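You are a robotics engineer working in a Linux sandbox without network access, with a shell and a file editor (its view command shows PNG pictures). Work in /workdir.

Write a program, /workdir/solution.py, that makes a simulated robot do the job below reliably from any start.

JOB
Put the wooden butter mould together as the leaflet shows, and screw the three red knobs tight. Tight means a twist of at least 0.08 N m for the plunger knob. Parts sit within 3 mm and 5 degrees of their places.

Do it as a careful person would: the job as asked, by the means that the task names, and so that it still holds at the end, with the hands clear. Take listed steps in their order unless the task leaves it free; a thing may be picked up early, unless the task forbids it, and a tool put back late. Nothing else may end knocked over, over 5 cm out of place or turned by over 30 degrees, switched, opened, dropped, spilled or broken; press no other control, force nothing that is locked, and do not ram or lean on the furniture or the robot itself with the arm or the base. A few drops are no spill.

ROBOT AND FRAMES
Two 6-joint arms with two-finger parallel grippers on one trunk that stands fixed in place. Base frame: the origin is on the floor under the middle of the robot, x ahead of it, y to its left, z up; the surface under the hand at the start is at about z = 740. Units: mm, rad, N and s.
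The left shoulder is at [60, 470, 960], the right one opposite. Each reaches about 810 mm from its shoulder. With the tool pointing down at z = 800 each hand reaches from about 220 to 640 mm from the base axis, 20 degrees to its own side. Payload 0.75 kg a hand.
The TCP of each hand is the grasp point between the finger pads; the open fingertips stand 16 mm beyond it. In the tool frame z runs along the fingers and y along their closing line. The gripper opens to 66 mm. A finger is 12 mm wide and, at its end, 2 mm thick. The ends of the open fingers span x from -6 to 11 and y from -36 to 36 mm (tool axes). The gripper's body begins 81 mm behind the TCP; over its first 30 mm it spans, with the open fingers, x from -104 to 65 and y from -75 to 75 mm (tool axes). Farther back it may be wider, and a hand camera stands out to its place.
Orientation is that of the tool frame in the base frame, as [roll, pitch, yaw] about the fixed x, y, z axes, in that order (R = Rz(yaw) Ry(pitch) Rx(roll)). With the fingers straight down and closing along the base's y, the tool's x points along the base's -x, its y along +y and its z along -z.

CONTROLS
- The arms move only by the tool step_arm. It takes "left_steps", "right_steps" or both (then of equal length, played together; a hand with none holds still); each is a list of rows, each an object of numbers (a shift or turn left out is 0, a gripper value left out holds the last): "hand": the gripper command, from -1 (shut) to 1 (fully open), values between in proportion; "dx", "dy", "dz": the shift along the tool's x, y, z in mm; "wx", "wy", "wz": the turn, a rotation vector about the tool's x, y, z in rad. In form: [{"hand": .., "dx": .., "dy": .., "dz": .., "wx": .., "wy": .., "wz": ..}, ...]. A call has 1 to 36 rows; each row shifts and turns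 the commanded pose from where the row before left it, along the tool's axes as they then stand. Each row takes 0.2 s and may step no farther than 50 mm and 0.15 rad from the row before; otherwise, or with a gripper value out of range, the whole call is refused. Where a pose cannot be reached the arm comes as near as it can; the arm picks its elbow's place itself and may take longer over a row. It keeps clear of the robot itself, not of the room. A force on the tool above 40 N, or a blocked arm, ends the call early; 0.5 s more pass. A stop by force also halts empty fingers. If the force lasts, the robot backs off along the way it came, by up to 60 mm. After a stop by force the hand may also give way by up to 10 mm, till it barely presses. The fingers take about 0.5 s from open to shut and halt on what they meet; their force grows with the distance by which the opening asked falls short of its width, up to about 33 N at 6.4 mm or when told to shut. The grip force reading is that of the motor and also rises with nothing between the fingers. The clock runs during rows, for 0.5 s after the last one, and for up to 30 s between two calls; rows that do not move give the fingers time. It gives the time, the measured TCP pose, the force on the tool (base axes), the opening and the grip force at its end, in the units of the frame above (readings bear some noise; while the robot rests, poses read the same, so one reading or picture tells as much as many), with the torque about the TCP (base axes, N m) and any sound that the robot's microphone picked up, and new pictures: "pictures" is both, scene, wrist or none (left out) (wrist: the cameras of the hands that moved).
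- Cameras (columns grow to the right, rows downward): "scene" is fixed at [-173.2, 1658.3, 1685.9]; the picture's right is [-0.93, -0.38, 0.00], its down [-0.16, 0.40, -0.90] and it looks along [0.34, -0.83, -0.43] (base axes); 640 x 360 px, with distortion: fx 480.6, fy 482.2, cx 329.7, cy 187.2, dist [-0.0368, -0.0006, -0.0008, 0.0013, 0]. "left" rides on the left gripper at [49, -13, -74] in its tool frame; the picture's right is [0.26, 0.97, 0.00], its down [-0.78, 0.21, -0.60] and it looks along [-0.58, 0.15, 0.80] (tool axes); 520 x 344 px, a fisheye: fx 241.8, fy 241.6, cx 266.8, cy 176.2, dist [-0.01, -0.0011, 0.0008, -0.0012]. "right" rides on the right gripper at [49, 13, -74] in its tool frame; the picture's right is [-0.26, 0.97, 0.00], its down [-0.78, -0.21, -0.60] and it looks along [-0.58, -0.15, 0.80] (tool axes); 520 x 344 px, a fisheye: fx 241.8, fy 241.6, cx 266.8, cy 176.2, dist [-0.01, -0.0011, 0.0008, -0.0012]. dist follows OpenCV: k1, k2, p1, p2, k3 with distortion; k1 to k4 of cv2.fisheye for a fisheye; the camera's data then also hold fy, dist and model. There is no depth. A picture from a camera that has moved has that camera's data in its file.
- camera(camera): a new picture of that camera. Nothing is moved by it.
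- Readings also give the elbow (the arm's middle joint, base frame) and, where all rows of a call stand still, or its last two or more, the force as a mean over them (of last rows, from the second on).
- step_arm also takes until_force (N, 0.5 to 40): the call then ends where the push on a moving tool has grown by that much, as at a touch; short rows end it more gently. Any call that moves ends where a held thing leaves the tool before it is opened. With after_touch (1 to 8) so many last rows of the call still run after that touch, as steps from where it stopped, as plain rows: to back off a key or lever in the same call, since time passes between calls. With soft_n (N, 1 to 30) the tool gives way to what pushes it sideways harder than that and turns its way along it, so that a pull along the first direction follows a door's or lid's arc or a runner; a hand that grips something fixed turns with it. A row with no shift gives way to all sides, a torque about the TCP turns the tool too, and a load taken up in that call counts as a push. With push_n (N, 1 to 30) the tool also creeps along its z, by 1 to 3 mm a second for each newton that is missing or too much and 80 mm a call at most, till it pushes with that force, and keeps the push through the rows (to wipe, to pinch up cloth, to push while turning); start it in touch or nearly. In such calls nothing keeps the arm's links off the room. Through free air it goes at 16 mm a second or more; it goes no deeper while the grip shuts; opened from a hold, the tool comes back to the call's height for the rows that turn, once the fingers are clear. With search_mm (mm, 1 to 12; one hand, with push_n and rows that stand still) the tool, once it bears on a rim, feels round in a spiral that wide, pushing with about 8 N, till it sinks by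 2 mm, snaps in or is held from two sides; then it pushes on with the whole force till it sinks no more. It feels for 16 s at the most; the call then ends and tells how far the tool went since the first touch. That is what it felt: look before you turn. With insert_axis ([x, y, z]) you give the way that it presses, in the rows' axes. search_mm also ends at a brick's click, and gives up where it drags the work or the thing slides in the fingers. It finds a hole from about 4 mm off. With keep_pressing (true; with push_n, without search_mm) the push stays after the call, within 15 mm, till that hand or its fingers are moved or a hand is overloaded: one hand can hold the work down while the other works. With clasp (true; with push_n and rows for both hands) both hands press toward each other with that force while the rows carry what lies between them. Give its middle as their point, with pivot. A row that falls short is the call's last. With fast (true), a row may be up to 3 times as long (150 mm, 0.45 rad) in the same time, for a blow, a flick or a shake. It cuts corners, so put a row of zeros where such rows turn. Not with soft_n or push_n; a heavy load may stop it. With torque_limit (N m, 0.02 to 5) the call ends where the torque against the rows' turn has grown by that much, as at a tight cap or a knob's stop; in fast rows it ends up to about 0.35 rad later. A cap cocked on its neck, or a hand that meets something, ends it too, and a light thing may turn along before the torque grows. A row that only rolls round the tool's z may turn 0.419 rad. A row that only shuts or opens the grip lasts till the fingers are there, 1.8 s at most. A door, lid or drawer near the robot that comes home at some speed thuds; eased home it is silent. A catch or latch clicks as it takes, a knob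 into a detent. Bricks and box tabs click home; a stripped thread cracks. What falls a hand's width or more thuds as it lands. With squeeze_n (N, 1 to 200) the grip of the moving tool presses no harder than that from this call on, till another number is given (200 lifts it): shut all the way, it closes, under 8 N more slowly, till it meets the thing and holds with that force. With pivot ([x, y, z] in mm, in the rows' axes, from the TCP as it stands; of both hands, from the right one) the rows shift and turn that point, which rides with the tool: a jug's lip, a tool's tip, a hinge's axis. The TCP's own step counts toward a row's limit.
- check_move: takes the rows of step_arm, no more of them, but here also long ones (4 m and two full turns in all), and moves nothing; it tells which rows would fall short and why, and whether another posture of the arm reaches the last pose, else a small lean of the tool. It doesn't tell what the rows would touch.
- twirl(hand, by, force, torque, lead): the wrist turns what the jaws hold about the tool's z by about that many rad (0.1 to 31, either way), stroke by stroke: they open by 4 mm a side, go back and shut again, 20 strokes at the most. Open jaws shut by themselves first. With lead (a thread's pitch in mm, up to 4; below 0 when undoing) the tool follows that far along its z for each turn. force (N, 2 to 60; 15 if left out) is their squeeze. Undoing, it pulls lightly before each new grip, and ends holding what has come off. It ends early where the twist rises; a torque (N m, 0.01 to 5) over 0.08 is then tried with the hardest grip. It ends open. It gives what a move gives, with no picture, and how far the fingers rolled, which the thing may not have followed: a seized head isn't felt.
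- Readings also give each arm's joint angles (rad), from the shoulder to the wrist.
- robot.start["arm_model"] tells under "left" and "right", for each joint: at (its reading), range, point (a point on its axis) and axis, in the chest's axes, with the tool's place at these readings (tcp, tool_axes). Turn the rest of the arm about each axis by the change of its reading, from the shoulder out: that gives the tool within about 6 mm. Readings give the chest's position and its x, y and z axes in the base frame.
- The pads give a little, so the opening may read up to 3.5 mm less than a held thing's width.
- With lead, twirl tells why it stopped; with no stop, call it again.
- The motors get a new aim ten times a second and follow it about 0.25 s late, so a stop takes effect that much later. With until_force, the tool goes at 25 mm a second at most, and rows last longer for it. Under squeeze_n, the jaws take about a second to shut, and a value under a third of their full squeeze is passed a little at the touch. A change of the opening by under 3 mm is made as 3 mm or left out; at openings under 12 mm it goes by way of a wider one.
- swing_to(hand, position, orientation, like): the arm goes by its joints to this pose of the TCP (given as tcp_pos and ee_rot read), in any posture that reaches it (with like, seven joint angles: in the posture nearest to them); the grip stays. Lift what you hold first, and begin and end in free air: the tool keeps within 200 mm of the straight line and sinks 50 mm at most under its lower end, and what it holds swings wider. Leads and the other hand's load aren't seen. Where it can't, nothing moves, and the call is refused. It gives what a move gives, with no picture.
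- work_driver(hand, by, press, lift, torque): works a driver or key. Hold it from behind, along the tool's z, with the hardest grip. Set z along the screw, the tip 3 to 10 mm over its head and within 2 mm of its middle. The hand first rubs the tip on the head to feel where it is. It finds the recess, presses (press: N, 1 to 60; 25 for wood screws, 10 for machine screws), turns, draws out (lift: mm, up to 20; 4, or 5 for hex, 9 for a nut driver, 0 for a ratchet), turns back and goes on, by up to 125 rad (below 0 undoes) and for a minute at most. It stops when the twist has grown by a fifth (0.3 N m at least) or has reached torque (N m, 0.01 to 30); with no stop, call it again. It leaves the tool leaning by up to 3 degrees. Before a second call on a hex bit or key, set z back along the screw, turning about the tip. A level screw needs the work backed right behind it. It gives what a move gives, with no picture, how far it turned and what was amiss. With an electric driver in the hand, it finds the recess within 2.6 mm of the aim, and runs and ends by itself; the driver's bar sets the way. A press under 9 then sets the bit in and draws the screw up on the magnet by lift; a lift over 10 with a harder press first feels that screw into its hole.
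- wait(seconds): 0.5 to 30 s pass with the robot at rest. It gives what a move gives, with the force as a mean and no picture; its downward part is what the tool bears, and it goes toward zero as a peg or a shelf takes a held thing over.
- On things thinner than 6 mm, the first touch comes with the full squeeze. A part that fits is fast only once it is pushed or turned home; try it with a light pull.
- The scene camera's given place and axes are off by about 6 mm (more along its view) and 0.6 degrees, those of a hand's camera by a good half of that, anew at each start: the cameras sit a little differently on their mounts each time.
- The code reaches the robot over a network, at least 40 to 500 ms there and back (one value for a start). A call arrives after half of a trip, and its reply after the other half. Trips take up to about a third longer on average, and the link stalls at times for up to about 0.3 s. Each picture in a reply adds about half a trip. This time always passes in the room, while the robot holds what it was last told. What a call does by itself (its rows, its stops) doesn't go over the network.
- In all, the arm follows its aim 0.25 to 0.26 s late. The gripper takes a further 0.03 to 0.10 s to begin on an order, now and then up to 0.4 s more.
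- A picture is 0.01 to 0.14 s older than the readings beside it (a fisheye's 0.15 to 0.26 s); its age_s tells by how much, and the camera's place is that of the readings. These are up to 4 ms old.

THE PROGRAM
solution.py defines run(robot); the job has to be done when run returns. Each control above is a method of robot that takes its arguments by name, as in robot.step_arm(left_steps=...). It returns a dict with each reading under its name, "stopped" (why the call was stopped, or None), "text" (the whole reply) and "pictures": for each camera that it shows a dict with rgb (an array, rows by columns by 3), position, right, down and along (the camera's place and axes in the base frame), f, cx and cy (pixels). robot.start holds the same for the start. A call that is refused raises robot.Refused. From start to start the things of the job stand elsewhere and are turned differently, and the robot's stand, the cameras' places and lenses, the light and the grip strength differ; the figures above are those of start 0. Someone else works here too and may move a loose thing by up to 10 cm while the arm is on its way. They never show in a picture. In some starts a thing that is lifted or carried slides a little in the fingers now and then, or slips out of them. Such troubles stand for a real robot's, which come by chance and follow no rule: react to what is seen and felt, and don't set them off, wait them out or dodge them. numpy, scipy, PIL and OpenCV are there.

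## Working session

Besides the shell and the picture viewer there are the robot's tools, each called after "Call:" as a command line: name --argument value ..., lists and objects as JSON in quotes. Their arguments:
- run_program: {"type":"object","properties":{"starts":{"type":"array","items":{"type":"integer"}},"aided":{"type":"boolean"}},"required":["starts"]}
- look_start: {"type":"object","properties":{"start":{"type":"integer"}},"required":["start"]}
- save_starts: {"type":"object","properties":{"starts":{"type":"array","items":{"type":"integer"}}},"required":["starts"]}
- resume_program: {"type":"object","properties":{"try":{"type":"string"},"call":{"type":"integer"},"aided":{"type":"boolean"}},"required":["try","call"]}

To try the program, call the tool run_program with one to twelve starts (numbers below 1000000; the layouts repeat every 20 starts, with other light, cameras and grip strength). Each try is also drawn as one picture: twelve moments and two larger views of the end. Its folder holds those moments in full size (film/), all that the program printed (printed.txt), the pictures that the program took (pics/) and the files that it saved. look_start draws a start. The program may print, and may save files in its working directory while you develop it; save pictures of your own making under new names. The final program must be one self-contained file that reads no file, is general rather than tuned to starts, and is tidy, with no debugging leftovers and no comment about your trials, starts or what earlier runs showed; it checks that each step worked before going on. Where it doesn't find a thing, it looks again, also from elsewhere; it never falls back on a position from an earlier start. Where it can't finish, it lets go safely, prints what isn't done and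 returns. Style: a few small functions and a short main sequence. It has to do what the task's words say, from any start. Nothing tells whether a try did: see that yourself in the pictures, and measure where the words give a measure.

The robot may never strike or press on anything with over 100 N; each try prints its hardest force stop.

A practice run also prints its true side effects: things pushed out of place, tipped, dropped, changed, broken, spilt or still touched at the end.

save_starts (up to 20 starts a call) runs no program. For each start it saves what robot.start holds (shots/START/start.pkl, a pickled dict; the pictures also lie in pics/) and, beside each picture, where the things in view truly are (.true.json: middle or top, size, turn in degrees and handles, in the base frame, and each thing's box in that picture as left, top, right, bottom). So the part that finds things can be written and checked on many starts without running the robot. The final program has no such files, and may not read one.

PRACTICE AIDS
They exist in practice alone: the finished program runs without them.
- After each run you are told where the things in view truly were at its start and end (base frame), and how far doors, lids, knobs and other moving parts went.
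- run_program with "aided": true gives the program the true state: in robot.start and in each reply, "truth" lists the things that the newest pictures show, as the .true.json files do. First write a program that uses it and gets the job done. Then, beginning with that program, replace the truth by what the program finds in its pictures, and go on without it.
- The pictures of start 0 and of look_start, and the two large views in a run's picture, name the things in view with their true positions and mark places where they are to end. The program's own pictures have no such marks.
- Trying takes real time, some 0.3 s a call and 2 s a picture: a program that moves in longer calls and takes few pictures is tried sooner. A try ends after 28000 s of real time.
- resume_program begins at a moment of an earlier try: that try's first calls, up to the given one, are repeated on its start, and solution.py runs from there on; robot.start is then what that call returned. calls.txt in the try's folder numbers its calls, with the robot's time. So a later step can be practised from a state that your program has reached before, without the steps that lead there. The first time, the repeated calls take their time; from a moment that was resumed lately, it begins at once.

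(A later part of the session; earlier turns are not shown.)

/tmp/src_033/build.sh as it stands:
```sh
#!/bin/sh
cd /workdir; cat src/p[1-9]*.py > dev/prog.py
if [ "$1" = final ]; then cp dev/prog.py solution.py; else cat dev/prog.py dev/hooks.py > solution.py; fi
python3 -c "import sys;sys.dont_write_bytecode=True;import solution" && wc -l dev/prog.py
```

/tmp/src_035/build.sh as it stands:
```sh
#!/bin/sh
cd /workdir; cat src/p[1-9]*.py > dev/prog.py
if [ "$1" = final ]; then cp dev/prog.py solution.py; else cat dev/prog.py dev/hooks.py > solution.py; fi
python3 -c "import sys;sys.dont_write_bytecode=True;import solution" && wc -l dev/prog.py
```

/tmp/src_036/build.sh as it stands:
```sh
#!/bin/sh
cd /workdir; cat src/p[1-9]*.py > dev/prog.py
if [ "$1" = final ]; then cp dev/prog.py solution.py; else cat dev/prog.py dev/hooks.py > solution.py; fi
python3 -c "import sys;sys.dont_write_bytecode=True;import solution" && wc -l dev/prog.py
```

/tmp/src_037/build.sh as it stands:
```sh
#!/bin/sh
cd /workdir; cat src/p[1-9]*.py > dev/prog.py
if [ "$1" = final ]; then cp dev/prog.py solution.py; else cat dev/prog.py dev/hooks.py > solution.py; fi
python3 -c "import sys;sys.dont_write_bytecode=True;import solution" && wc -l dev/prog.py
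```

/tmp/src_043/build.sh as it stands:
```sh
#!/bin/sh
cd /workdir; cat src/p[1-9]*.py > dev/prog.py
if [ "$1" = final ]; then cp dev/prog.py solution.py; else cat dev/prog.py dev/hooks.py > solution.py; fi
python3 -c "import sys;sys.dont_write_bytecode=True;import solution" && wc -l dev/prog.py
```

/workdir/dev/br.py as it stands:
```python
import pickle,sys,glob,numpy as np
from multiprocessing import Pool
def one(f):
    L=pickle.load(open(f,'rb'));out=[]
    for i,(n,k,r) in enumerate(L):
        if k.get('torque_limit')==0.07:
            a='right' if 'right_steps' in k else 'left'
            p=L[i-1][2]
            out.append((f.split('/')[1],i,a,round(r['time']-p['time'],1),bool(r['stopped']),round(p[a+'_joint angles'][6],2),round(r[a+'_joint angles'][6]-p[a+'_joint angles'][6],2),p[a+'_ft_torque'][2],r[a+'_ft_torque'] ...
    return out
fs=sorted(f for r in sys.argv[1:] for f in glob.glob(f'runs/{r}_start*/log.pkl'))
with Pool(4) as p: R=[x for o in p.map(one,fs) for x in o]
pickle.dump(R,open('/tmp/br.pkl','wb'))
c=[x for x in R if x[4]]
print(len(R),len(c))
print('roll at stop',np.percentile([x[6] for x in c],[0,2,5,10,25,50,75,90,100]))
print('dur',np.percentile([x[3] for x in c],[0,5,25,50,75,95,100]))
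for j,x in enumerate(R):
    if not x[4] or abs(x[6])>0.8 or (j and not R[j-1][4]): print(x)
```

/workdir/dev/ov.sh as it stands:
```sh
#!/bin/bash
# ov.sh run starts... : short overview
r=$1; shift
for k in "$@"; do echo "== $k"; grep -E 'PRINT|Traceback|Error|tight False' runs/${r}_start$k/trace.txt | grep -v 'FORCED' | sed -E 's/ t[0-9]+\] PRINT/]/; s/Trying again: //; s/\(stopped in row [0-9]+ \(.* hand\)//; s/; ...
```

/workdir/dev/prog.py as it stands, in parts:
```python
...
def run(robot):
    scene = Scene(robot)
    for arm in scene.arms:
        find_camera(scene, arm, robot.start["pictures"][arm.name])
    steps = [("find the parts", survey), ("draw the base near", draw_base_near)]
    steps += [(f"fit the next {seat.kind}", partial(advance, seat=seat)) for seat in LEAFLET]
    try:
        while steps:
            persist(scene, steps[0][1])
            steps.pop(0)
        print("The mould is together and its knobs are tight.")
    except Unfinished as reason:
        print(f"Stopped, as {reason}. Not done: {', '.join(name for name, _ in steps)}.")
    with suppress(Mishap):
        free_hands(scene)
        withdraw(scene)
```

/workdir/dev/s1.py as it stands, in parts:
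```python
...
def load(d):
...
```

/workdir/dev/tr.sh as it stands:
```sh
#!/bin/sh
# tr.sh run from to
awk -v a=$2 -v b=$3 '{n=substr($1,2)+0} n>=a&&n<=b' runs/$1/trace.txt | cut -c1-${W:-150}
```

Call:
run_program --starts '[78,79,82,84,85,86,87,88,89,90,91,98]' --aided true

```text
start 78: the program ran to its end; ended at 2025 s after 1441 calls; force stops 0; side effects: none; picture: runs/043_start78/film.png
truly, at the start (base frame, mm): mould base middle [511.0, 47.0, 751.0], turned -91.0 degrees; mould side middle [503.0, 376.0, 776.0], turned -92.0 degrees; mould side middle [545.0, 375.0, 776.0], turned -92.0 degrees; mould divider middle [539.0, -187.0, 772.0], turned -99.0 degrees; mould divider middle [582.0, -194.0, 772.0], turned -99.0 degrees; mould end middle [626.0, -200.0, 788.0], turned -99.0 degrees; mould end middle [669.0, -207.0, 788.0], turned -99.0 degrees; butter plunger middle [622.0, 464.0, 785.0], turned 80.0 degrees; butter plunger middle [245.0, 135.0, 785.0], turned -69.0 degrees; butter plunger middle [332.0, 65.0, 785.0], turned -55.0 degrees; mould yoke middle [659.0, 133.0, 746.0], turned -82.0 degrees; plunger knob middle [437.0, -451.0, 753.0], turned -74.0 degrees; plunger knob middle [322.0, -36.0, 753.0], turned -175.0 degrees; plunger knob middle [468.0, -188.0, 753.0], turned 110.0 degrees; short draining rack middle [604.0, -197.0, 750.0], turned -99.0 degrees; long draining rack middle [524.0, 376.0, 750.0], turned -92.0 degrees
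truly, at the end (base frame, mm): mould base middle [314.0, -37.0, 751.0], turned -90.0 degrees; mould side middle [282.0, -36.0, 784.0], turned -90.0 degrees; mould side middle [345.0, -36.0, 784.0], turned -90.0 degrees; mould divider middle [314.0, -5.0, 788.0], turned 180.0 degrees; mould divider middle [314.0, -68.0, 787.0], turned 180.0 degrees; mould end middle [314.0, -129.0, 803.0], turned 180.0 degrees; mould end middle [314.0, 57.0, 803.0], turned 0.0 degrees; butter plunger middle [313.0, -36.0, 808.0], turned -2.0 degrees; butter plunger middle [314.0, -98.0, 808.0], turned -1.0 degrees; butter plunger middle [314.0, 26.0, 808.0], turned -90.0 degrees; mould yoke middle [313.0, -36.0, 832.0], turned -90.0 degrees; plunger knob middle [314.0, -98.0, 855.0], turned -23.0 degrees; plunger knob middle [314.0, 26.0, 855.0], turned -125.0 degrees; plunger knob middle [313.0, -36.0, 855.0], turned 157.0 degrees; long draining rack middle [524.0, 376.0, 750.0], turned -92.0 degrees

start 79: the program ran to its end; ended at 1852 s after 1218 calls; force stops 0; side effects: none; picture: runs/043_start79/film.png
truly, at the start (base frame, mm): mould base middle [418.0, 61.0, 751.0], turned -4.0 degrees; mould side middle [358.0, 318.0, 776.0], turned -75.0 degrees; mould side middle [399.0, 329.0, 776.0], turned -75.0 degrees; mould divider middle [554.0, -194.0, 772.0], turned -90.0 degrees; mould divider middle [598.0, -194.0, 772.0], turned -90.0 degrees; mould end middle [642.0, -193.0, 788.0], turned -90.0 degrees; mould end middle [686.0, -193.0, 788.0], turned -90.0 degrees; butter plunger middle [639.0, 397.0, 785.0], turned -57.0 degrees; butter plunger middle [682.0, 551.0, 785.0], turned 166.0 degrees; butter plunger middle [669.0, 301.0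, 785.0], turned -131.0 degrees; mould yoke middle [650.0, 113.0, 746.0], turned 108.0 degrees; plunger knob middle [450.0, -305.0, 753.0], turned 156.0 degrees; plunger knob middle [393.0, -74.0, 753.0], turned -63.0 degrees; plunger knob middle [318.0, -233.0, 753.0], turned -170.0 degrees; long draining rack middle [378.0, 324.0, 750.0], turned -75.0 degrees; toy gear middle [460.0, -983.0, 752.0], turned 46.0 degrees
truly, at the end (base frame, mm): mould base middle [339.0, -25.0, 751.0], turned -4.0 degrees; mould side middle [340.0, 7.0, 784.0], turned -4.0 degrees; mould side middle [336.0, -56.0, 784.0], turned -4.0 degrees; mould divider middle [369.0, -27.0, 788.0], turned -94.0 degrees; mould divider middle [307.0, -23.0, 788.0], turned 86.0 degrees; mould end middle [431.0, -30.0, 803.0], turned -94.0 degrees; mould end middle [246.0, -19.0, 803.0], turned -94.0 degrees; butter plunger middle [400.0, -27.0, 808.0], turned -94.0 degrees; butter plunger middle [276.0, -20.0, 808.0], turned 177.0 degrees; butter plunger middle [338.0, -25.0, 808.0], turned 173.0 degrees; mould yoke middle [338.0, -24.0, 832.0], turned 176.0 degrees; plunger knob middle [338.0, -25.0, 855.0], turned -167.0 degrees; plunger knob middle [400.0, -27.0, 855.0], turned -110.0 degrees; plunger knob middle [276.0, -20.0, 855.0], turned -144.0 degrees; long draining rack middle [378.0, 324.0, 750.0], turned -75.0 degrees

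start 82: the program ran to its end; ended at 1542 s after 1176 calls; force stops 0; side effects: none; picture: runs/043_start82/film.png
truly, at the start (base frame, mm): mould base middle [509.0, 20.0, 751.0], turned 179.0 degrees; mould side middle [481.0, 299.0, 776.0], turned -84.0 degrees; mould side middle [522.0, 303.0, 776.0], turned -84.0 degrees; mould divider middle [364.0, -269.0, 772.0], turned -104.0 degrees; mould divider middle [406.0, -280.0, 772.0], turned -104.0 degrees; mould end middle [449.0, -291.0, 788.0], turned -104.0 degrees; mould end middle [492.0, -302.0, 788.0], turned -104.0 degrees; butter plunger middle [697.0, 281.0, 785.0], turned -21.0 degrees; butter plunger middle [300.0, 218.0, 785.0], turned -53.0 degrees; butter plunger middle [412.0, -137.0, 785.0], turned -68.0 degrees; mould yoke middle [684.0, -328.0, 746.0], turned 86.0 degrees; plunger knob middle [295.0, -361.0, 753.0], turned 101.0 degrees; plunger knob middle [647.0, -142.0, 753.0], turned -31.0 degrees; plunger knob middle [575.0, -386.0, 753.0], turned 171.0 degrees; short draining rack middle [428.0, -286.0, 750.0], turned -104.0 degrees; long draining rack middle [502.0, 301.0, 750.0], turned -84.0 degrees
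truly, at the end (base frame, mm): mould base middle [336.0, -18.0, 751.0], turned 179.0 degrees; mould side middle [337.0, 13.0, 784.0], turned -2.0 degrees; mould side middle [335.0, -49.0, 784.0], turned 178.0 degrees; mould divider middle [368.0, -19.0, 788.0], turned -92.0 degrees; mould divider middle [305.0, -17.0, 788.0], turned -92.0 degrees; mould end middle [429.0, -20.0, 803.0], turned 88.0 degrees; mould end middle [244.0, -15.0, 803.0], turned -92.0 degrees; butter plunger middle [336.0, -18.0, 808.0], turned -94.0 degrees; butter plunger middle [398.0, -19.0, 808.0], turned -1.0 degrees; butter plunger middle [274.0, -16.0, 808.0], turned -92.0 degrees; mould yoke middle [336.0, -18.0, 832.0], turned 178.0 degrees; plunger knob middle [398.0, -19.0, 855.0], turned 179.0 degrees; plunger knob middle [336.0, -18.0, 855.0], turned 28.0 degrees; plunger knob middle [274.0, -16.0, 855.0], turned -127.0 degrees; short draining rack middle [428.0, -285.0, 750.0], turned -104.0 degrees; long draining rack middle [502.0, 301.0, 750.0], turned -84.0 degrees

start 84: the program ran to its end; ended at 2048 s after 1202 calls; force stops 0; side effects: none; picture: runs/043_start84/film.png
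truly, at the start (base frame, mm): mould base middle [404.0, 17.0, 751.0], turned -15.0 degrees; mould side middle [450.0, 398.0, 776.0], turned -90.0 degrees; mould side middle [492.0, 398.0, 776.0], turned -90.0 degrees; mould divider middle [329.0, -217.0, 772.0], turned -86.0 degrees; mould divider middle [373.0, -214.0, 772.0], turned -86.0 degrees; mould end middle [417.0, -211.0, 788.0], turned -86.0 degrees; mould end middle [461.0, -208.0, 788.0], turned -86.0 degrees; butter plunger middle [595.0, 565.0, 785.0], turned -72.0 degrees; butter plunger middle [645.0, -24.0, 785.0], turned -17.0 degrees; butter plunger middle [760.0, 431.0, 785.0], turned 135.0 degrees; mould yoke middle [480.0, 206.0, 746.0], turned 10.0 degrees; plunger knob middle [552.0, -355.0, 753.0], turned -15.0 degrees; plunger knob middle [656.0, -321.0, 753.0], turned 113.0 degrees; plunger knob middle [565.0, -161.0, 753.0], turned 39.0 degrees; short draining rack middle [395.0, -212.0, 750.0], turned -86.0 degrees; long draining rack middle [471.0, 398.0, 750.0], turned -90.0 degrees
truly, at the end (base frame, mm): mould base middle [355.0, -17.0, 751.0], turned -15.0 degrees; mould side middle [362.0, 13.0, 784.0], turned -15.0 degrees; mould side middle [346.0, -47.0, 784.0], turned -15.0 degrees; mould divider middle [384.0, -25.0, 788.0], turned -105.0 degrees; mould divider middle [324.0, -9.0, 788.0], turned -105.0 degrees; mould end middle [444.0, -41.0, 803.0], turned -105.0 degrees; mould end middle [265.0, 7.0, 803.0], turned -105.0 degrees; butter plunger middle [415.0, -33.0, 808.0], turned -105.0 degrees; butter plunger middle [354.0, -16.0, 808.0], turned 72.0 degrees; butter plunger middle [295.0, 0.0, 808.0], turned 74.0 degrees; mould yoke middle [354.0, -16.0,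 832.0], turned -15.0 degrees; plunger knob middle [415.0, -33.0, 855.0], turned 17.0 degrees; plunger knob middle [354.0, -16.0, 855.0], turned 151.0 degrees; plunger knob middle [295.0, 0.0, 855.0], turned 122.0 degrees; long draining rack middle [470.0, 398.0, 750.0], turned -90.0 degrees; short draining rack middle [395.0, -212.0, 750.0], turned -86.0 degrees

start 85: the program ran to its end; ended at 1550 s after 1104 calls; force stops 0; side effects: none; picture: runs/043_start85/film.png
truly, at the start (base frame, mm): mould base middle [446.0, 96.0, 751.0], turned 170.0 degrees; mould side middle [544.0, 376.0, 776.0], turned -91.0 degrees; mould side middle [586.0, 375.0, 776.0], turned -91.0 degrees; mould divider middle [435.0, -189.0, 772.0], turned -66.0 degrees; mould divider middle [475.0, -171.0, 772.0], turned -66.0 degrees; mould end middle [515.0, -153.0, 788.0], turned -66.0 degrees; mould end middle [555.0, -135.0, 788.0], turned -66.0 degrees; butter plunger middle [708.0, 459.0, 785.0], turned -14.0 degrees; butter plunger middle [351.0, 325.0, 785.0], turned 66.0 degrees; butter plunger middle [441.0, 241.0, 785.0], turned 79.0 degrees; mould yoke middle [655.0, -109.0, 746.0], turned -84.0 degrees; plunger knob middle [519.0, -332.0, 753.0], turned 67.0 degrees; plunger knob middle [582.0, -378.0, 753.0], turned 177.0 degrees; plunger knob middle [450.0, -293.0, 753.0], turned 106.0 degrees; short draining rack middle [495.0, -162.0, 750.0], turned -66.0 degrees; long draining rack middle [565.0, 375.0, 750.0], turned -91.0 degrees
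truly, at the end (base frame, mm): mould base middle [335.0, -13.0, 751.0], turned 179.0 degrees; mould side middle [336.0, 18.0, 784.0], turned -1.0 degrees; mould side middle [335.0, -45.0, 784.0], turned -1.0 degrees; mould divider middle [367.0, -14.0, 788.0], turned -91.0 degrees; mould divider middle [304.0, -13.0, 787.0], turned -91.0 degrees; mould end middle [429.0, -14.0, 803.0], turned -91.0 degrees; mould end middle [242.0, -12.0, 803.0], turned -91.0 degrees; butter plunger middle [336.0, -13.0, 808.0], turned -94.0 degrees; butter plunger middle [398.0, -13.0, 808.0], turned 89.0 degrees; butter plunger middle [274.0, -12.0, 808.0], turned 88.0 degrees; mould yoke middle [335.0, -13.0, 832.0], turned 179.0 degrees; plunger knob middle [274.0, -12.0, 855.0], turned 123.0 degrees; plunger knob middle [336.0, -13.0, 855.0], turned -125.0 degrees; plunger knob middle [398.0, -13.0, 855.0], turned 72.0 degrees; long draining rack middle [565.0, 375.0, 750.0], turned -91.0 degrees

start 86: the program ran to its end; ended at 1468 s after 1134 calls; force stops 0; side effects: none; picture: runs/043_start86/film.png
truly, at the start (base frame, mm): mould base middle [464.0, -67.0, 751.0], turned 8.0 degrees; mould side middle [392.0, 277.0, 776.0], turned -88.0 degrees; mould side middle [434.0, 279.0, 776.0], turned -88.0 degrees; mould divider middle [315.0, -267.0, 772.0], turned -78.0 degrees; mould divider middle [358.0, -258.0, 772.0], turned -78.0 degrees; mould end middle [402.0, -249.0, 788.0], turned -78.0 degrees; mould end middle [445.0, -240.0, 788.0], turned -78.0 degrees; butter plunger middle [611.0, 184.0, 785.0], turned 123.0 degrees; butter plunger middle [598.0, 496.0, 785.0], turned -150.0 degrees; butter plunger middle [507.0, 120.0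, 785.0], turned -130.0 degrees; mould yoke middle [654.0, -75.0, 746.0], turned 91.0 degrees; plunger knob middle [394.0, -475.0, 753.0], turned 177.0 degrees; plunger knob middle [573.0, -255.0, 753.0], turned -59.0 degrees; plunger knob middle [618.0, -387.0, 753.0], turned 56.0 degrees; short draining rack middle [380.0, -253.0, 750.0], turned -78.0 degrees; long draining rack middle [413.0, 278.0, 750.0], turned -88.0 degrees
truly, at the end (base frame, mm): mould base middle [333.0, -26.0, 751.0], turned 8.0 degrees; mould side middle [337.0, -57.0, 784.0], turned 8.0 degrees; mould side middle [329.0, 5.0, 784.0], turned 8.0 degrees; mould divider middle [302.0, -30.0, 788.0], turned -83.0 degrees; mould divider middle [364.0, -22.0, 788.0], turned -82.0 degrees; mould end middle [241.0, -39.0, 803.0], turned -82.0 degrees; mould end middle [425.0, -13.0, 803.0], turned -82.0 degrees; butter plunger middle [333.0, -26.0, 808.0], turned 95.0 degrees; butter plunger middle [272.0, -34.0, 808.0], turned -172.0 degrees; butter plunger middle [395.0, -17.0, 808.0], turned -172.0 degrees; mould yoke middle [333.0, -26.0, 832.0], turned 8.0 degrees; plunger knob middle [395.0, -17.0, 855.0], turned -136.0 degrees; plunger knob middle [272.0, -34.0, 855.0], turned 15.0 degrees; plunger knob middle [333.0, -26.0, 855.0], turned 92.0 degrees; long draining rack middle [413.0, 278.0, 750.0], turned -88.0 degrees; short draining rack middle [380.0, -253.0, 750.0], turned -78.0 degrees

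start 87: the program ran to its end; ended at 1740 s after 1312 calls; force stops 0; side effects: none; picture: runs/043_start87/film.png
truly, at the start (base frame, mm): mould base middle [396.0, 61.0, 751.0], turned -91.0 degrees; mould side middle [413.0, 386.0, 776.0], turned -89.0 degrees; mould side middle [455.0, 387.0, 776.0], turned -89.0 degrees; mould divider middle [428.0, -168.0, 772.0], turned -101.0 degrees; mould divider middle [472.0, -176.0, 772.0], turned -101.0 degrees; mould end middle [515.0, -184.0, 788.0], turned -101.0 degrees; mould end middle [558.0, -192.0, 788.0], turned -101.0 degrees; butter plunger middle [733.0, 487.0, 785.0], turned 16.0 degrees; butter plunger middle [533.0, 354.0, 785.0], turned -90.0 degrees; butter plunger middle [607.0, 423.0, 785.0], turned -44.0 degrees; mould yoke middle [564.0, 178.0, 746.0], turned -79.0 degrees; plunger knob middle [663.0, -277.0, 753.0], turned -9.0 degrees; plunger knob middle [532.0, -302.0, 753.0], turned -96.0 degrees; plunger knob middle [367.0, -211.0, 753.0], turned 3.0 degrees; short draining rack middle [493.0, -180.0, 750.0], turned -101.0 degrees
truly, at the end (base frame, mm): mould base middle [272.0, -15.0, 751.0], turned -93.0 degrees; mould side middle [304.0, -15.0, 784.0], turned -93.0 degrees; mould side middle [241.0, -12.0, 784.0], turned -93.0 degrees; mould divider middle [271.0, -45.0, 787.0], turned 177.0 degrees; mould divider middle [274.0, 18.0, 788.0], turned 177.0 degrees; mould end middle [268.0, -107.0, 803.0], turned 177.0 degrees; mould end middle [277.0, 79.0, 803.0], turned 177.0 degrees; butter plunger middle [273.0, -13.0, 808.0], turned -96.0 degrees; butter plunger middle [277.0, 49.0, 808.0], turned -93.0 degrees; mould yoke middle [273.0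, -14.0, 832.0], turned -93.0 degrees; plunger knob middle [273.0, -13.0, 855.0], turned -16.0 degrees; plunger knob middle [277.0, 49.0, 855.0], turned -108.0 degrees; plunger knob middle [270.0, -75.0, 855.0], turned 64.0 degrees; long draining rack middle [435.0, 386.0, 750.0], turned -88.0 degrees; short draining rack middle [493.0, -180.0, 750.0], turned -101.0 degrees

start 88: the program ran to its end; ended at 1823 s after 1233 calls; force stops 0; side effects: none; picture: runs/043_start88/film.png
truly, at the start (base frame, mm): mould base middle [406.0, 96.0, 751.0], turned 88.0 degrees; mould side middle [442.0, 445.0, 776.0], turned -87.0 degrees; mould side middle [484.0, 447.0, 776.0], turned -87.0 degrees; mould divider middle [479.0, -181.0, 772.0], turned -100.0 degrees; mould divider middle [523.0, -189.0, 772.0], turned -100.0 degrees; mould end middle [566.0, -196.0, 788.0], turned -100.0 degrees; mould end middle [610.0, -204.0, 788.0], turned -100.0 degrees; butter plunger middle [697.0, 384.0, 785.0], turned -13.0 degrees; butter plunger middle [280.0, 176.0, 785.0], turned -8.0 degrees; butter plunger middle [625.0, 272.0, 785.0], turned 68.0 degrees; mould yoke middle [521.0, 53.0, 746.0], turned -89.0 degrees; plunger knob middle [392.0, -112.0, 753.0], turned -27.0 degrees; plunger knob middle [553.0, -406.0, 753.0], turned -151.0 degrees; plunger knob middle [605.0, 10.0, 753.0], turned -40.0 degrees; short draining rack middle [544.0, -192.0, 750.0], turned -100.0 degrees
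truly, at the end (base frame, mm): mould base middle [283.0, -18.0, 751.0], turned 88.0 degrees; mould side middle [315.0, -19.0, 784.0], turned -92.0 degrees; mould side middle [252.0, -16.0, 784.0], turned -92.0 degrees; mould divider middle [282.0, -49.0, 788.0], turned 177.0 degrees; mould divider middle [285.0, 14.0, 788.0], turned 177.0 degrees; mould end middle [280.0, -111.0, 803.0], turned 178.0 degrees; mould end middle [287.0, 75.0, 803.0], turned 178.0 degrees; butter plunger middle [284.0, -18.0, 808.0], turned -95.0 degrees; butter plunger middle [282.0, -80.0, 808.0], turned -2.0 degrees; butter plunger middle [286.0, 45.0, 808.0], turned 176.0 degrees; mould yoke middle [283.0, -17.0, 832.0], turned -92.0 degrees; plunger knob middle [282.0, -80.0, 855.0], turned -10.0 degrees; plunger knob middle [286.0, 45.0, 855.0], turned -89.0 degrees; plunger knob middle [284.0, -18.0, 855.0], turned 6.0 degrees; long draining rack middle [463.0, 446.0, 750.0], turned -87.0 degrees

start 89: the program ran to its end; ended at 1683 s after 1310 calls; force stops 0; side effects: none; picture: runs/043_start89/film.png
truly, at the start (base frame, mm): mould base middle [509.0, 35.0, 751.0], turned -88.0 degrees; mould side middle [455.0, 352.0, 776.0], turned -67.0 degrees; mould side middle [493.0, 369.0, 776.0], turned -67.0 degrees; mould divider middle [458.0, -192.0, 772.0], turned -96.0 degrees; mould divider middle [501.0, -197.0, 772.0], turned -96.0 degrees; mould end middle [545.0, -201.0, 788.0], turned -96.0 degrees; mould end middle [589.0, -206.0, 788.0], turned -96.0 degrees; butter plunger middle [701.0, 430.0, 785.0], turned -50.0 degrees; butter plunger middle [647.0, 236.0, 785.0], turned -114.0 degrees; butter plunger middle [346.0, 48.0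, 785.0], turned -9.0 degrees; mould yoke middle [638.0, 64.0, 746.0], turned -101.0 degrees; plunger knob middle [331.0, -344.0, 753.0], turned 175.0 degrees; plunger knob middle [510.0, -358.0, 753.0], turned 82.0 degrees; plunger knob middle [663.0, -151.0, 753.0], turned 87.0 degrees; short draining rack middle [523.0, -199.0, 750.0], turned -96.0 degrees; long draining rack middle [474.0, 360.0, 750.0], turned -67.0 degrees
truly, at the end (base frame, mm): mould base middle [303.0, -20.0, 751.0], turned -89.0 degrees; mould side middle [335.0, -18.0, 784.0], turned -89.0 degrees; mould side middle [272.0, -19.0, 784.0], turned -89.0 degrees; mould divider middle [304.0, -50.0, 787.0], turned -179.0 degrees; mould divider middle [303.0, 13.0, 788.0], turned -179.0 degrees; mould end middle [306.0, -112.0, 803.0], turned -179.0 degrees; mould end middle [301.0, 74.0, 803.0], turned -179.0 degrees; butter plunger middle [303.0, -19.0, 808.0], turned -92.0 degrees; butter plunger middle [303.0, 44.0, 808.0], turned -179.0 degrees; mould yoke middle [303.0, -18.0, 832.0], turned -89.0 degrees; plunger knob middle [306.0, -80.0, 855.0], turned -153.0 degrees; plunger knob middle [303.0, 44.0, 855.0], turned 134.0 degrees; plunger knob middle [303.0, -19.0, 855.0], turned 176.0 degrees; long draining rack middle [474.0, 360.0, 750.0], turned -67.0 degrees; short draining rack middle [521.0, -199.0, 750.0], turned -96.0 degrees

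start 90: the program ran to its end; ended at 1622 s after 1236 calls; force stops 0; side effects: none; picture: runs/043_start90/film.png
truly, at the start (base frame, mm): mould base middle [445.0, -33.0, 751.0], turned 94.0 degrees; mould side middle [501.0, 281.0, 776.0], turned -94.0 degrees; mould side middle [543.0, 278.0, 776.0], turned -94.0 degrees; mould divider middle [462.0, -322.0, 772.0], turned -102.0 degrees; mould divider middle [505.0, -331.0, 772.0], turned -102.0 degrees; mould end middle [548.0, -340.0, 788.0], turned -102.0 degrees; mould end middle [591.0, -350.0, 788.0], turned -102.0 degrees; butter plunger middle [685.0, 105.0, 785.0], turned -72.0 degrees; butter plunger middle [377.0, 200.0, 785.0], turned -142.0 degrees; butter plunger middle [731.0, 375.0, 785.0], turned -111.0 degrees; mould yoke middle [596.0, -88.0, 746.0], turned 70.0 degrees; plunger knob middle [420.0, -501.0, 753.0], turned -85.0 degrees; plunger knob middle [395.0, -288.0, 753.0], turned 96.0 degrees; plunger knob middle [734.0, -384.0, 753.0], turned 88.0 degrees; short draining rack middle [527.0, -336.0, 750.0], turned -102.0 degrees; long draining rack middle [522.0, 280.0, 750.0], turned -94.0 degrees
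truly, at the end (base frame, mm): mould base middle [325.0, -34.0, 751.0], turned 93.0 degrees; mould side middle [357.0, -32.0, 784.0], turned -87.0 degrees; mould side middle [294.0, -35.0, 784.0], turned -87.0 degrees; mould divider middle [327.0, -65.0, 788.0], turned -177.0 degrees; mould divider middle [323.0, -2.0, 788.0], turned -177.0 degrees; mould end middle [330.0, -126.0, 803.0], turned -177.0 degrees; mould end middle [320.0, 60.0, 803.0], turned -177.0 degrees; butter plunger middle [325.0, -33.0, 808.0], turned -90.0 degrees; butter plunger middle [322.0, 29.0, 808.0], turned -177.0 degrees; mould yoke middle [325.0, -33.0, 832.0], turned 93.0 degrees; plunger knob middle [329.0, -96.0, 855.0], turned -15.0 degrees; plunger knob middle [322.0, 29.0, 855.0], turned 157.0 degrees; plunger knob middle [325.0, -33.0, 855.0], turned 19.0 degrees; short draining rack middle [526.0, -336.0, 750.0], turned -102.0 degrees; long draining rack middle [521.0, 280.0, 750.0], turned -94.0 degrees

start 91: the program ran to its end; ended at 1637 s after 1189 calls; force stops 0; side effects: none; picture: runs/043_start91/film.png
truly, at the start (base frame, mm): mould base middle [399.0, -85.0, 751.0], turned -170.0 degrees; mould side middle [459.0, 260.0, 776.0], turned -90.0 degrees; mould side middle [501.0, 260.0, 776.0], turned -90.0 degrees; mould divider middle [484.0, -271.0, 772.0], turned -91.0 degrees; mould divider middle [528.0, -272.0, 772.0], turned -91.0 degrees; mould end middle [572.0, -273.0, 788.0], turned -91.0 degrees; mould end middle [616.0, -274.0, 788.0], turned -91.0 degrees; butter plunger middle [284.0, 70.0, 785.0], turned 1.0 degrees; butter plunger middle [612.0, 135.0, 785.0], turned -123.0 degrees; butter plunger middle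 [652.0, 303.0, 785.0], turned -55.0 degrees; mould yoke middle [602.0, -41.0, 746.0], turned -82.0 degrees; plunger knob middle [572.0, -408.0, 753.0], turned 166.0 degrees; plunger knob middle [369.0, -397.0, 753.0], turned -154.0 degrees; plunger knob middle [674.0, -294.0, 753.0], turned 128.0 degrees; long draining rack middle [480.0, 260.0, 750.0], turned -90.0 degrees; toy gear middle [460.0, -1083.0, 752.0], turned 46.0 degrees
truly, at the end (base frame, mm): mould base middle [342.0, -36.0, 751.0], turned -174.0 degrees; mould side middle [339.0, -4.0, 784.0], turned 6.0 degrees; mould side middle [345.0, -67.0, 784.0], turned -174.0 degrees; mould divider middle [373.0, -32.0, 787.0], turned -84.0 degrees; mould divider middle [311.0, -39.0, 788.0], turned -84.0 degrees; mould end middle [435.0, -26.0, 803.0], turned 96.0 degrees; mould end middle [250.0, -45.0, 803.0], turned -84.0 degrees; butter plunger middle [404.0, -29.0, 808.0], turned -84.0 degrees; butter plunger middle [342.0, -35.0, 808.0], turned -176.0 degrees; butter plunger middle [280.0, -42.0, 808.0], turned 95.0 degrees; mould yoke middle [342.0, -35.0, 832.0], turned -174.0 degrees; plunger knob middle [280.0, -42.0, 855.0], turned -155.0 degrees; plunger knob middle [342.0, -35.0, 855.0], turned 175.0 degrees; long draining rack middle [479.0, 260.0, 750.0], turned -90.0 degrees; short draining rack middle [550.0, -272.0, 750.0], turned -91.0 degrees

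start 98: the program ran to its end; ended at 1896 s after 1253 calls; force stops 0; side effects: none; picture: runs/043_start98/film.png
truly, at the start (base frame, mm): mould base middle [511.0, 47.0, 751.0], turned -91.0 degrees; mould side middle [503.0, 376.0, 776.0], turned -92.0 degrees; mould side middle [545.0, 375.0, 776.0], turned -92.0 degrees; mould divider middle [539.0, -187.0, 772.0], turned -99.0 degrees; mould divider middle [582.0, -194.0, 772.0], turned -99.0 degrees; mould end middle [626.0, -200.0, 788.0], turned -99.0 degrees; mould end middle [669.0, -207.0, 788.0], turned -99.0 degrees; butter plunger middle [622.0, 464.0, 785.0], turned 80.0 degrees; butter plunger middle [245.0, 135.0, 785.0], turned -69.0 degrees; butter plunger middle [332.0, 65.0, 785.0], turned -55.0 degrees; mould yoke middle [659.0, 133.0, 746.0], turned -82.0 degrees; plunger knob middle [437.0, -451.0, 753.0], turned -74.0 degrees; plunger knob middle [322.0, -36.0, 753.0], turned -175.0 degrees; plunger knob middle [468.0, -188.0, 753.0], turned 110.0 degrees; short draining rack middle [604.0, -197.0, 750.0], turned -99.0 degrees; long draining rack middle [524.0, 375.0, 750.0], turned -92.0 degrees
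truly, at the end (base frame, mm): mould base middle [310.0, -45.0, 751.0], turned -85.0 degrees; mould side middle [278.0, -48.0, 784.0], turned -85.0 degrees; mould side middle [341.0, -42.0, 784.0], turned -85.0 degrees; mould divider middle [307.0, -14.0, 788.0], turned -175.0 degrees; mould divider middle [313.0, -77.0, 788.0], turned -175.0 degrees; mould end middle [301.0, 48.0, 803.0], turned 5.0 degrees; mould end middle [318.0, -138.0, 803.0], turned -175.0 degrees; butter plunger middle [310.0, -45.0, 808.0], turned 92.0 degrees; butter plunger middle [315.0, -107.0, 808.0], turned 96.0 degrees; butter plunger middle [303.0, 17.0, 808.0], turned -85.0 degrees; mould yoke middle [310.0, -46.0, 832.0], turned -85.0 degrees; plunger knob middle [315.0, -107.0, 855.0], turned -17.0 degrees; plunger knob middle [303.0, 17.0, 855.0], turned 179.0 degrees; plunger knob middle [310.0, -45.0, 855.0], turned 159.0 degrees; long draining rack middle [524.0, 375.0, 750.0], turned -92.0 degrees
```

```bash
cd /workdir; dev/ov.sh 043 78 79 82 84 85 86 87 88 89 90 91 98 | sed 's/The mould is together and its knobs are tight/OK/' | paste - - | cut -c1-260; python3 dev/br.py 043 | sed "s/'043_start//" | head -70
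```

```text
== 78	[461] the right arm stopped : the held thing left the tool [528] no hand can bring the end to its place. [1090] the knob sits askew in the fingers. [1437] OK. 
== 79	[466] the right arm stopped : the held thing left the tool [1214] OK. 
== 82	[364] the right arm stopped : the held thing left the tool [1172] OK. 
== 84	[1198] OK. 
== 85	[1100] OK. 
== 86	[1130] OK. 
== 87	[1115] the knob sits askew in the fingers. [1308] OK. 
== 88	[1229] OK. 
== 89	[676] the fingers missed the yoke. [1306] OK. 
== 90	[687] the yoke sits askew in the fingers. [1232] OK. 
== 91	[1185] OK. 
== 98	[1249] OK. 
68 36
roll at stop [-1.15   -1.08   -0.57   -0.365  -0.1725 -0.15   -0.1275 -0.1     0.17  ]
dur [0.9   1.    1.1   1.1   1.3   1.575 2.   ]
(78', 914, 'right', 2.0, True, 0.04, -1.15, 0.0, 0.03, -0.9, -2.1)
(78', 1044, 'right', 1.9, False, -0.1, -1.19, -0.02, 0.01, 7.4, 0.4)
(78', 1046, 'right', 1.2, False, -1.29, -0.87, -0.02, -0.02, -4.3, 2.3)
(78', 1065, 'right', 1.7, False, -0.09, -1.19, -0.02, -0.05, 3.2, 0.1)
(78', 1067, 'right', 1.4, False, -1.28, -0.89, -0.01, 0.04, -5.1, 1.3)
(78', 1082, 'right', 2.1, False, -0.1, -1.19, 0.01, -0.1, 9.6, 0.4)
(78', 1084, 'right', 1.2, False, -1.29, -0.88, 0.01, 0.0, -3.6, 3.2)
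(78', 1180, 'right', 1.0, True, -0.07, -0.1, 0.0, 0.01, 4.9, -0.2)
(78', 1313, 'right', 1.8, False, 0.24, -1.19, 0.03, -0.02, 4.3, -0.7)
(78', 1315, 'right', 1.2, False, -0.95, -0.89, 0.01, -0.04, -2.5, 0.8)
(78', 1336, 'right', 1.2, True, 0.25, -0.17, -0.02, 0.0, 2.6, -0.4)
(82', 784, 'right', 1.8, True, -0.1, -1.05, -0.02, -0.02, 2.8, -1.8)
(84', 878, 'right', 2.0, False, -0.69, -1.18, -0.01, -0.02, 5.7, 0.0)
(84', 880, 'right', 1.8, False, -1.87, -0.89, 0.03, -0.01, -5.8, 3.5)
(84', 904, 'right', 1.4, True, -0.71, -0.1, -0.03, 0.03, 3.4, -0.1)
(85', 701, 'right', 1.8, False, -0.09, -1.19, 0.02, -0.03, 7.2, -0.1)
(85', 703, 'right', 1.3, False, -1.28, -0.88, 0.03, -0.05, -4.9, 0.9)
(85', 720, 'right', 0.9, True, -0.07, -0.02, -0.02, 0.03, 0.5, 0.0)
(85', 846, 'right', 1.6, False, 0.66, -1.19, -0.01, -0.02, 6.1, 0.3)
(85', 848, 'right', 1.3, False, -0.53, -0.89, 0.02, 0.0, -4.6, 1.7)
(85', 867, 'right', 1.1, True, 0.65, -0.13, -0.01, 0.02, 3.6, 0.2)
(85', 999, 'right', 1.6, False, 0.01, -1.19, -0.02, 0.0, 5.0, 0.0)
(85', 1001, 'right', 1.4, False, -1.18, -0.89, 0.0, -0.01, -4.8, 3.2)
(85', 1017, 'right', 1.0, True, 0.0, -0.1, 0.0, -0.02, 10.7, 0.2)
(86', 1018, 'right', 2.0, False, 0.07, -1.19, 0.01, -0.03, 2.5, 0.0)
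(86', 1020, 'right', 1.4, False, -1.11, -0.9, 0.0, 0.02, -4.2, 4.1)
(86', 1038, 'right', 1.0, True, 0.09, -0.13, 0.0, 0.07, 9.1, -0.5)
(87', 1107, 'right', 1.4, False, -0.12, -1.19, -0.02, -0.01, 1.8, -0.1)
(87', 1109, 'right', 1.2, False, -1.32, -0.89, -0.02, -0.03, -4.7, 1.3)
(87', 1204, 'right', 1.1, True, -0.09, -0.15, -0.01, 0.02, 3.1, 0.0)
(88', 1110, 'left', 1.8, False, -0.02, 1.19, -0.01, -0.03, 4.0, -0.1)
(88', 1112, 'left', 1.3, False, 1.17, 0.88, 0.01, -0.01, -4.7, 2.6)
(88', 1133, 'left', 1.3, True, -0.01, 0.17, 0.0, 0.03, 6.4, -0.3)
(89', 838, 'right', 1.7, False, -0.02, -1.2, 0.01, -0.03, 8.8, -0.5)
(89', 840, 'right', 1.2, False, -1.23, -0.88, 0.03, -0.07, -3.8, 1.1)
(89', 868, 'right', 1.0, True, -0.03, -0.17, -0.02, 0.04, 2.6, 0.1)
(89', 1197, 'right', 1.6, False, 0.04, -1.19, 0.04, 0.02, 9.1, -1.1)
(89', 1199, 'right', 1.7, False, -1.15, -0.89, -0.01, -0.01, -5.5, 2.8)
(89', 1215, 'right', 1.1, True, 0.04, -0.22, 0.0, 0.01, 4.3, -0.5)
(91', 1070, 'right', 1.7, False, -0.18, -1.19, -0.02, 0.01, -0.2, 0.3)
(91', 1072, 'right', 1.5, False, -1.37, -0.89, -0.04, 0.0, -4.7, 1.7)
(91', 1094, 'right', 1.1, True, -0.19, -0.14, 0.01, 0.0, 2.8, 0.2)
(98', 856, 'right', 1.7, False, -0.04, -1.19, -0.03, -0.04, -1.0, 0.0)
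(98', 858, 'right', 1.3, False, -1.23, -0.88, 0.0, 0.02, -3.4, 0.2)
(98', 880, 'right', 1.2, True, -0.04, -0.13, -0.01, 0.01, 1.7, -0.4)
(98', 1017, 'right', 1.7, False, 0.08, -1.19, 0.0, -0.03, 0.7, -0.3)
(98', 1019, 'right', 1.6, False, -1.11, -0.89, 0.04, -0.03, -4.4, 2.3)
(98', 1038, 'right', 1.3, True, 0.07, -0.12, -0.01, 0.02, 6.3, 0.0)
```

```bash
cd /workdir; W=140 dev/tr.sh 043_start89 650 700 | grep -v '       l' | head -30; W=140 dev/tr.sh 043_start89 668 674 | tail -6;  echo; W=140 dev/tr.sh 043_start78 455 640 | grep -v -E '       l|     m|look' | head -30
```

```text
[650 t778]   eased 0.1 in 34 Fz 7.3 [ 0.74  0.03  0.12 -0.03  0.73  0.16]
[650 t778] release plunger
[654 t783]   look left ['plunger']
[654 t783]      m base True [0.72 0.72 0.98 0.68 0.33] [-0.51  0.08  0.   -0.   -0.    0.16]
[654 t783]      m side True [0.72 0.67 0.97 1.08 0.15] [ 0.71 -0.57 -0.    0.   -0.   -0.15]
[654 t783]      m side True [0.72 0.68 0.94 1.28 0.15] [ 0.74 -0.25  0.    0.    0.   -0.28]
[654 t783]      m divider True [0.71 0.64 0.97 0.6  0.15] [ 0.62 -0.16  0.    0.    0.   -0.17]
[654 t783]      m divider True [0.74 0.73 0.97 1.13 0.15] [ 1.02  0.21  0.   -0.   -0.   -0.17]
[654 t783]      m end True [0.7  0.7  0.98 0.59 0.15] [ 0.29 -0.27  0.   -0.    0.   -0.1 ]
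[654 t783]      m end True [0.67 0.53 0.89 2.04 0.15] [ 1.09  0.99 -0.    0.   -0.   -0.09]
[654 t783]      m plunger True [0.67 0.67 0.89 1.62 0.15] [ 1.2  -0.18  0.    0.   -0.   -0.06]
[654 t783]      m plunger True [0.6  0.54 0.78 4.24 0.15] [ 1.42  0.13  0.   -0.    0.   -0.68]
[654 t783]      m plunger True [0.63 0.58 0.83 1.31 0.15] [-0.14  0.58 -0.53  0.73 -0.31 -0.22]
[654 t783] advance plunger
[654 t783]   sits plunger True [  0.9   -1.32  -0.4    0.88  -0.24 -90.08] [ 0.8   1.   -0.4   0.7   0.42 -0.07]
[654 t783] advance yoke
[654 t783] take ('yoke', 'left', array([636.55,  58.36, 740.  ]), 'tilt', 25, 'goal', array([468.55,  82.36, 740.  ]))
[661 t802]   look left []
[661 t802]      m yoke True [0.71 0.67 0.99 2.37 0.33] [-0.99  1.08 -0.   -0.   -0.   -0.02]
[673 t811]   eased -0.4 in 12 Fz 2.9 [ 1.68 -0.55  0.4   0.38  0.2   0.02]
[676 t816] PRINT Trying again: the fingers missed the yoke.
[676 t816] locate yoke
[683 t825]   look left ['yoke']
[690 t835]   look left ['yoke']
[696 t844]   look left ['yoke']
[696 t844] identify yoke
[696 t844]      m yoke True [0.72 0.72 0.99 0.28 0.15] [-0.37  0.16  0.    0.   -0.    0.3 ]
[696 t844]      m yoke True [0.69 0.68 0.99 1.32 0.15] [-0.38  0.09  0.   -0.    0.   -0.06]
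[696 t844]      m yoke True [0.72 0.72 0.98 1.5  0.15] [-0.   -0.28  0.   -0.    0.   -0.01]
[696 t844]      m yoke False [0.37 0.27 0.84 3.65 0.15] [ 0.  0.  0.  0.  0. -0.]
[669 t808]        l [-1.63 -0.06  6.02  0.4   0.28  0.07] Fz 1.8 lead [  2.  -8. -17.  -3.   3.   3.]
[670 t809]        l [-1.63 -0.06  6.02  0.4   0.28  0.07] Fz 2.4 lead [  2.  -4. -17.  -3.  -0.   2.]
[671 t810]        l [-2.18  0.22  2.87  0.48  0.44  0.05] Fz 3.0 lead [  2.  -5. -17.  -3.  -1.   2.]
[672 t810]        l [-2.21  0.25  0.07  0.49  0.54  0.15] Fz 2.3 lead [  4.  -0. -30.  -4.   5.   7.]
[673 t811]        l [ 1.68 -0.55  0.4   0.38  0.2   0.02] Fz 2.9 lead [  3.  -5. -22.  -5.   8.   5.]
[673 t811]   eased -0.4 in 12 Fz 2.9 [ 1.68 -0.55  0.4   0.38  0.2   0.02]

[459 t608]   eased -0.8 in 12 Fz 0.4 [-0.15 -0.46 -0.91 -0.17  0.54  0.12]
[460 t609]   took 20.8 [-0.38  0.   -0.84  0.   -0.51  0.  ]
[461 t611]    TEXT step_arm stopped in row 9 (right hand): the held thing left the tool; the commanded pose is now the measured one ['stoppe
[461 t611] PRINT Trying again: the right arm stopped (stopped in row 9 (right hand): the held thing left the tool; the commanded pose is now
[461 t611] release end
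[464 t617] locate end
[483 t644] identify end
[483 t644]   identified 91.40979154541694
[483 t644]   located end [ 631.9  -202.22  765.93  -74.66  -60.47   60.21]
[483 t644] advance end
[483 t644] take ('end', 'right', array([ 672.83, -209.04,  748.  ]), 'tilt', 25, 'goal', array([316.88,  55.37, 763.  ]))
[500 t677]   eased 0.4 in 11 Fz 0.9 [ 0.01 -0.52  0.52 -0.39  0.67 -0.11]
[501 t678]   took 20.8 [-0.3   0.    0.43  0.    0.6  -0.  ]
[524 t710]   eased 0.5 in 16 Fz 5.6 [ 0.76  0.16  0.46  0.88 -0.46 -0.1 ]
[524 t710] release end
[528 t716] advance end
[528 t716]   sits end True [-0.83  0.22  0.17  0.32  0.09 -0.25] [ 0.72  0.77  0.17  0.09 -0.32 -0.25]
[528 t716] advance end
[528 t716] PRINT Trying again: no hand can bring the end to its place.
[528 t716] locate end
[546 t744] identify end
[546 t744]   identified 101.8919422481034
[546 t744]   located end [ 632.47 -202.22  765.99   63.3   -78.06  -78.01]
[546 t744] advance end
[546 t744] take ('end', 'right', array([ 632.47, -202.22,  765.99]), 'tilt', 30, 'goal', array([ 560., -330.,  740.]))
[566 t782]   eased -0.6 in 14 Fz 3.2 [-0.83 -0.69 -1.05 -0.6   0.84 -0.48]
[567 t783]   took 21.1 [-1.09 -0.   -0.61 -0.   -0.7   0.  ]
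[579 t800]   BLOCKED 2.5 in 6 Fz 7.0 [ 0.52  0.57  2.45  0.02 -0.49  0.52]
[579 t800] release end
[582 t805] advance end
```

```bash
cd /workdir; python3 - <<'E'
import pickle
L=pickle.load(open('runs/043_start89/log.pkl','rb'))
for i in range(672,677):
    n,k,r=L[i];print(i,n,str(k)[:80],r['time'],r['left_opening'],r['left_grasp_force'],r['left_ft_force'])
E
grep -A9 "def yoke_shape" src/p2_shapes.py; grep -h -A12 "take ('yoke" runs/04[3]_start*/trace.txt >/dev/null; for f in runs/03[2356]_start*/trace.txt runs/043_start*/trace.txt; do awk '/ take \(/{n=$4} / took /{print n, $4}' $f; done | sort | awk '{k=$1" "int($2/1+0.5); c[k]++} END{for(k in c) print k, c[k]}' | sort -k1,1 -k2n | tr '\n' ';' | tr -d "(',"
```

```text
672 step_arm {'left_steps': [{'dx': 0.7007197202407413, 'dy': -0.14893859044159452, 'dz': 2.2 810.3 21.8 0.0 [-13.9, 7.4, 2.3]
673 step_arm {'left_steps': [{'dx': 1.840830097016499, 'dy': -0.38356167346175146, 'dz': 0.95 811.0 21.8 0.0 [-15.6, 8.5, 2.9]
674 step_arm {'left_steps': [{'hand': -1.0}, {'dz': 0.0}], 'squeeze_n': 200} 812.2 0.0 24.3 [-16.1, 8.8, 2.5]
675 step_arm {'left_steps': [{'hand': -0.33333333333333337}, {'dz': 0.0}]} 814.2 22.1 0.0 [-4.6, 3.2, 0.4]
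676 step_arm {'left_steps': [{'dx': 9.574004968728097, 'dy': 3.481951853991406, 'dz': -16.004 815.9 22.1 0.1 [10.5, -6.5, -2.8]
def yoke_shape():
    holes = [circle(8.6)[:, :2] + (x, 0) for x in (-62, 0, 62)] + [oblong(6.75, 11.75, x) for x in (-93, 93)]
    edges = np.vstack([prism(oblong(115, 22), 0, 11.8)] + [prism(hole[::-1], 0, 11.8) for hole in holes])
    boxes = [box(86.2, 22, 0, 11.8)] + [part for s in (1, -1) for part in (
        box(7.6, 22, 0, 11.8, 107.4 * s), box(115, 5.1, 0, 11.8, 0, 16.9 * s))]
    webs = [Pinch((x, y, 12), X, 15.2, 22, lifts=False) for x in (-107.4, 107.4) for y in (-6, -3, 0, 3, 6)]
    faces = [Pinch((x, y, 6), Z, 12, 23, 0.5) for x in (-31, 31) for y in (-10, 10)]
    return Shape("russet", edges, boxes, [Pinch(6 * Z, Y, 44, 60), *faces, *webs], 2, [LYING], 0.8)


base 49 53;divider 11 103;divider 48 1;end 11 82;end 15 1;end 21 44;end 48 2;knob 29 68;knob 30 73;knob 31 83;plunger 14 31;plunger 15 152;plunger 47 1;side 11 105;side 12 1;side 48 2;yoke 14 30;yoke 15 5;yoke 43 51;
```

```bash
cd /workdir; src/build.sh final; cmp solution.py dev/prog.py && cp solution.py dev/final_044.py; awk 'length>120' solution.py | wc -l; grep -c -E "_say|_wrap|truth|pickle" solution.py
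```

```text
1849 dev/prog.py
0
0
```

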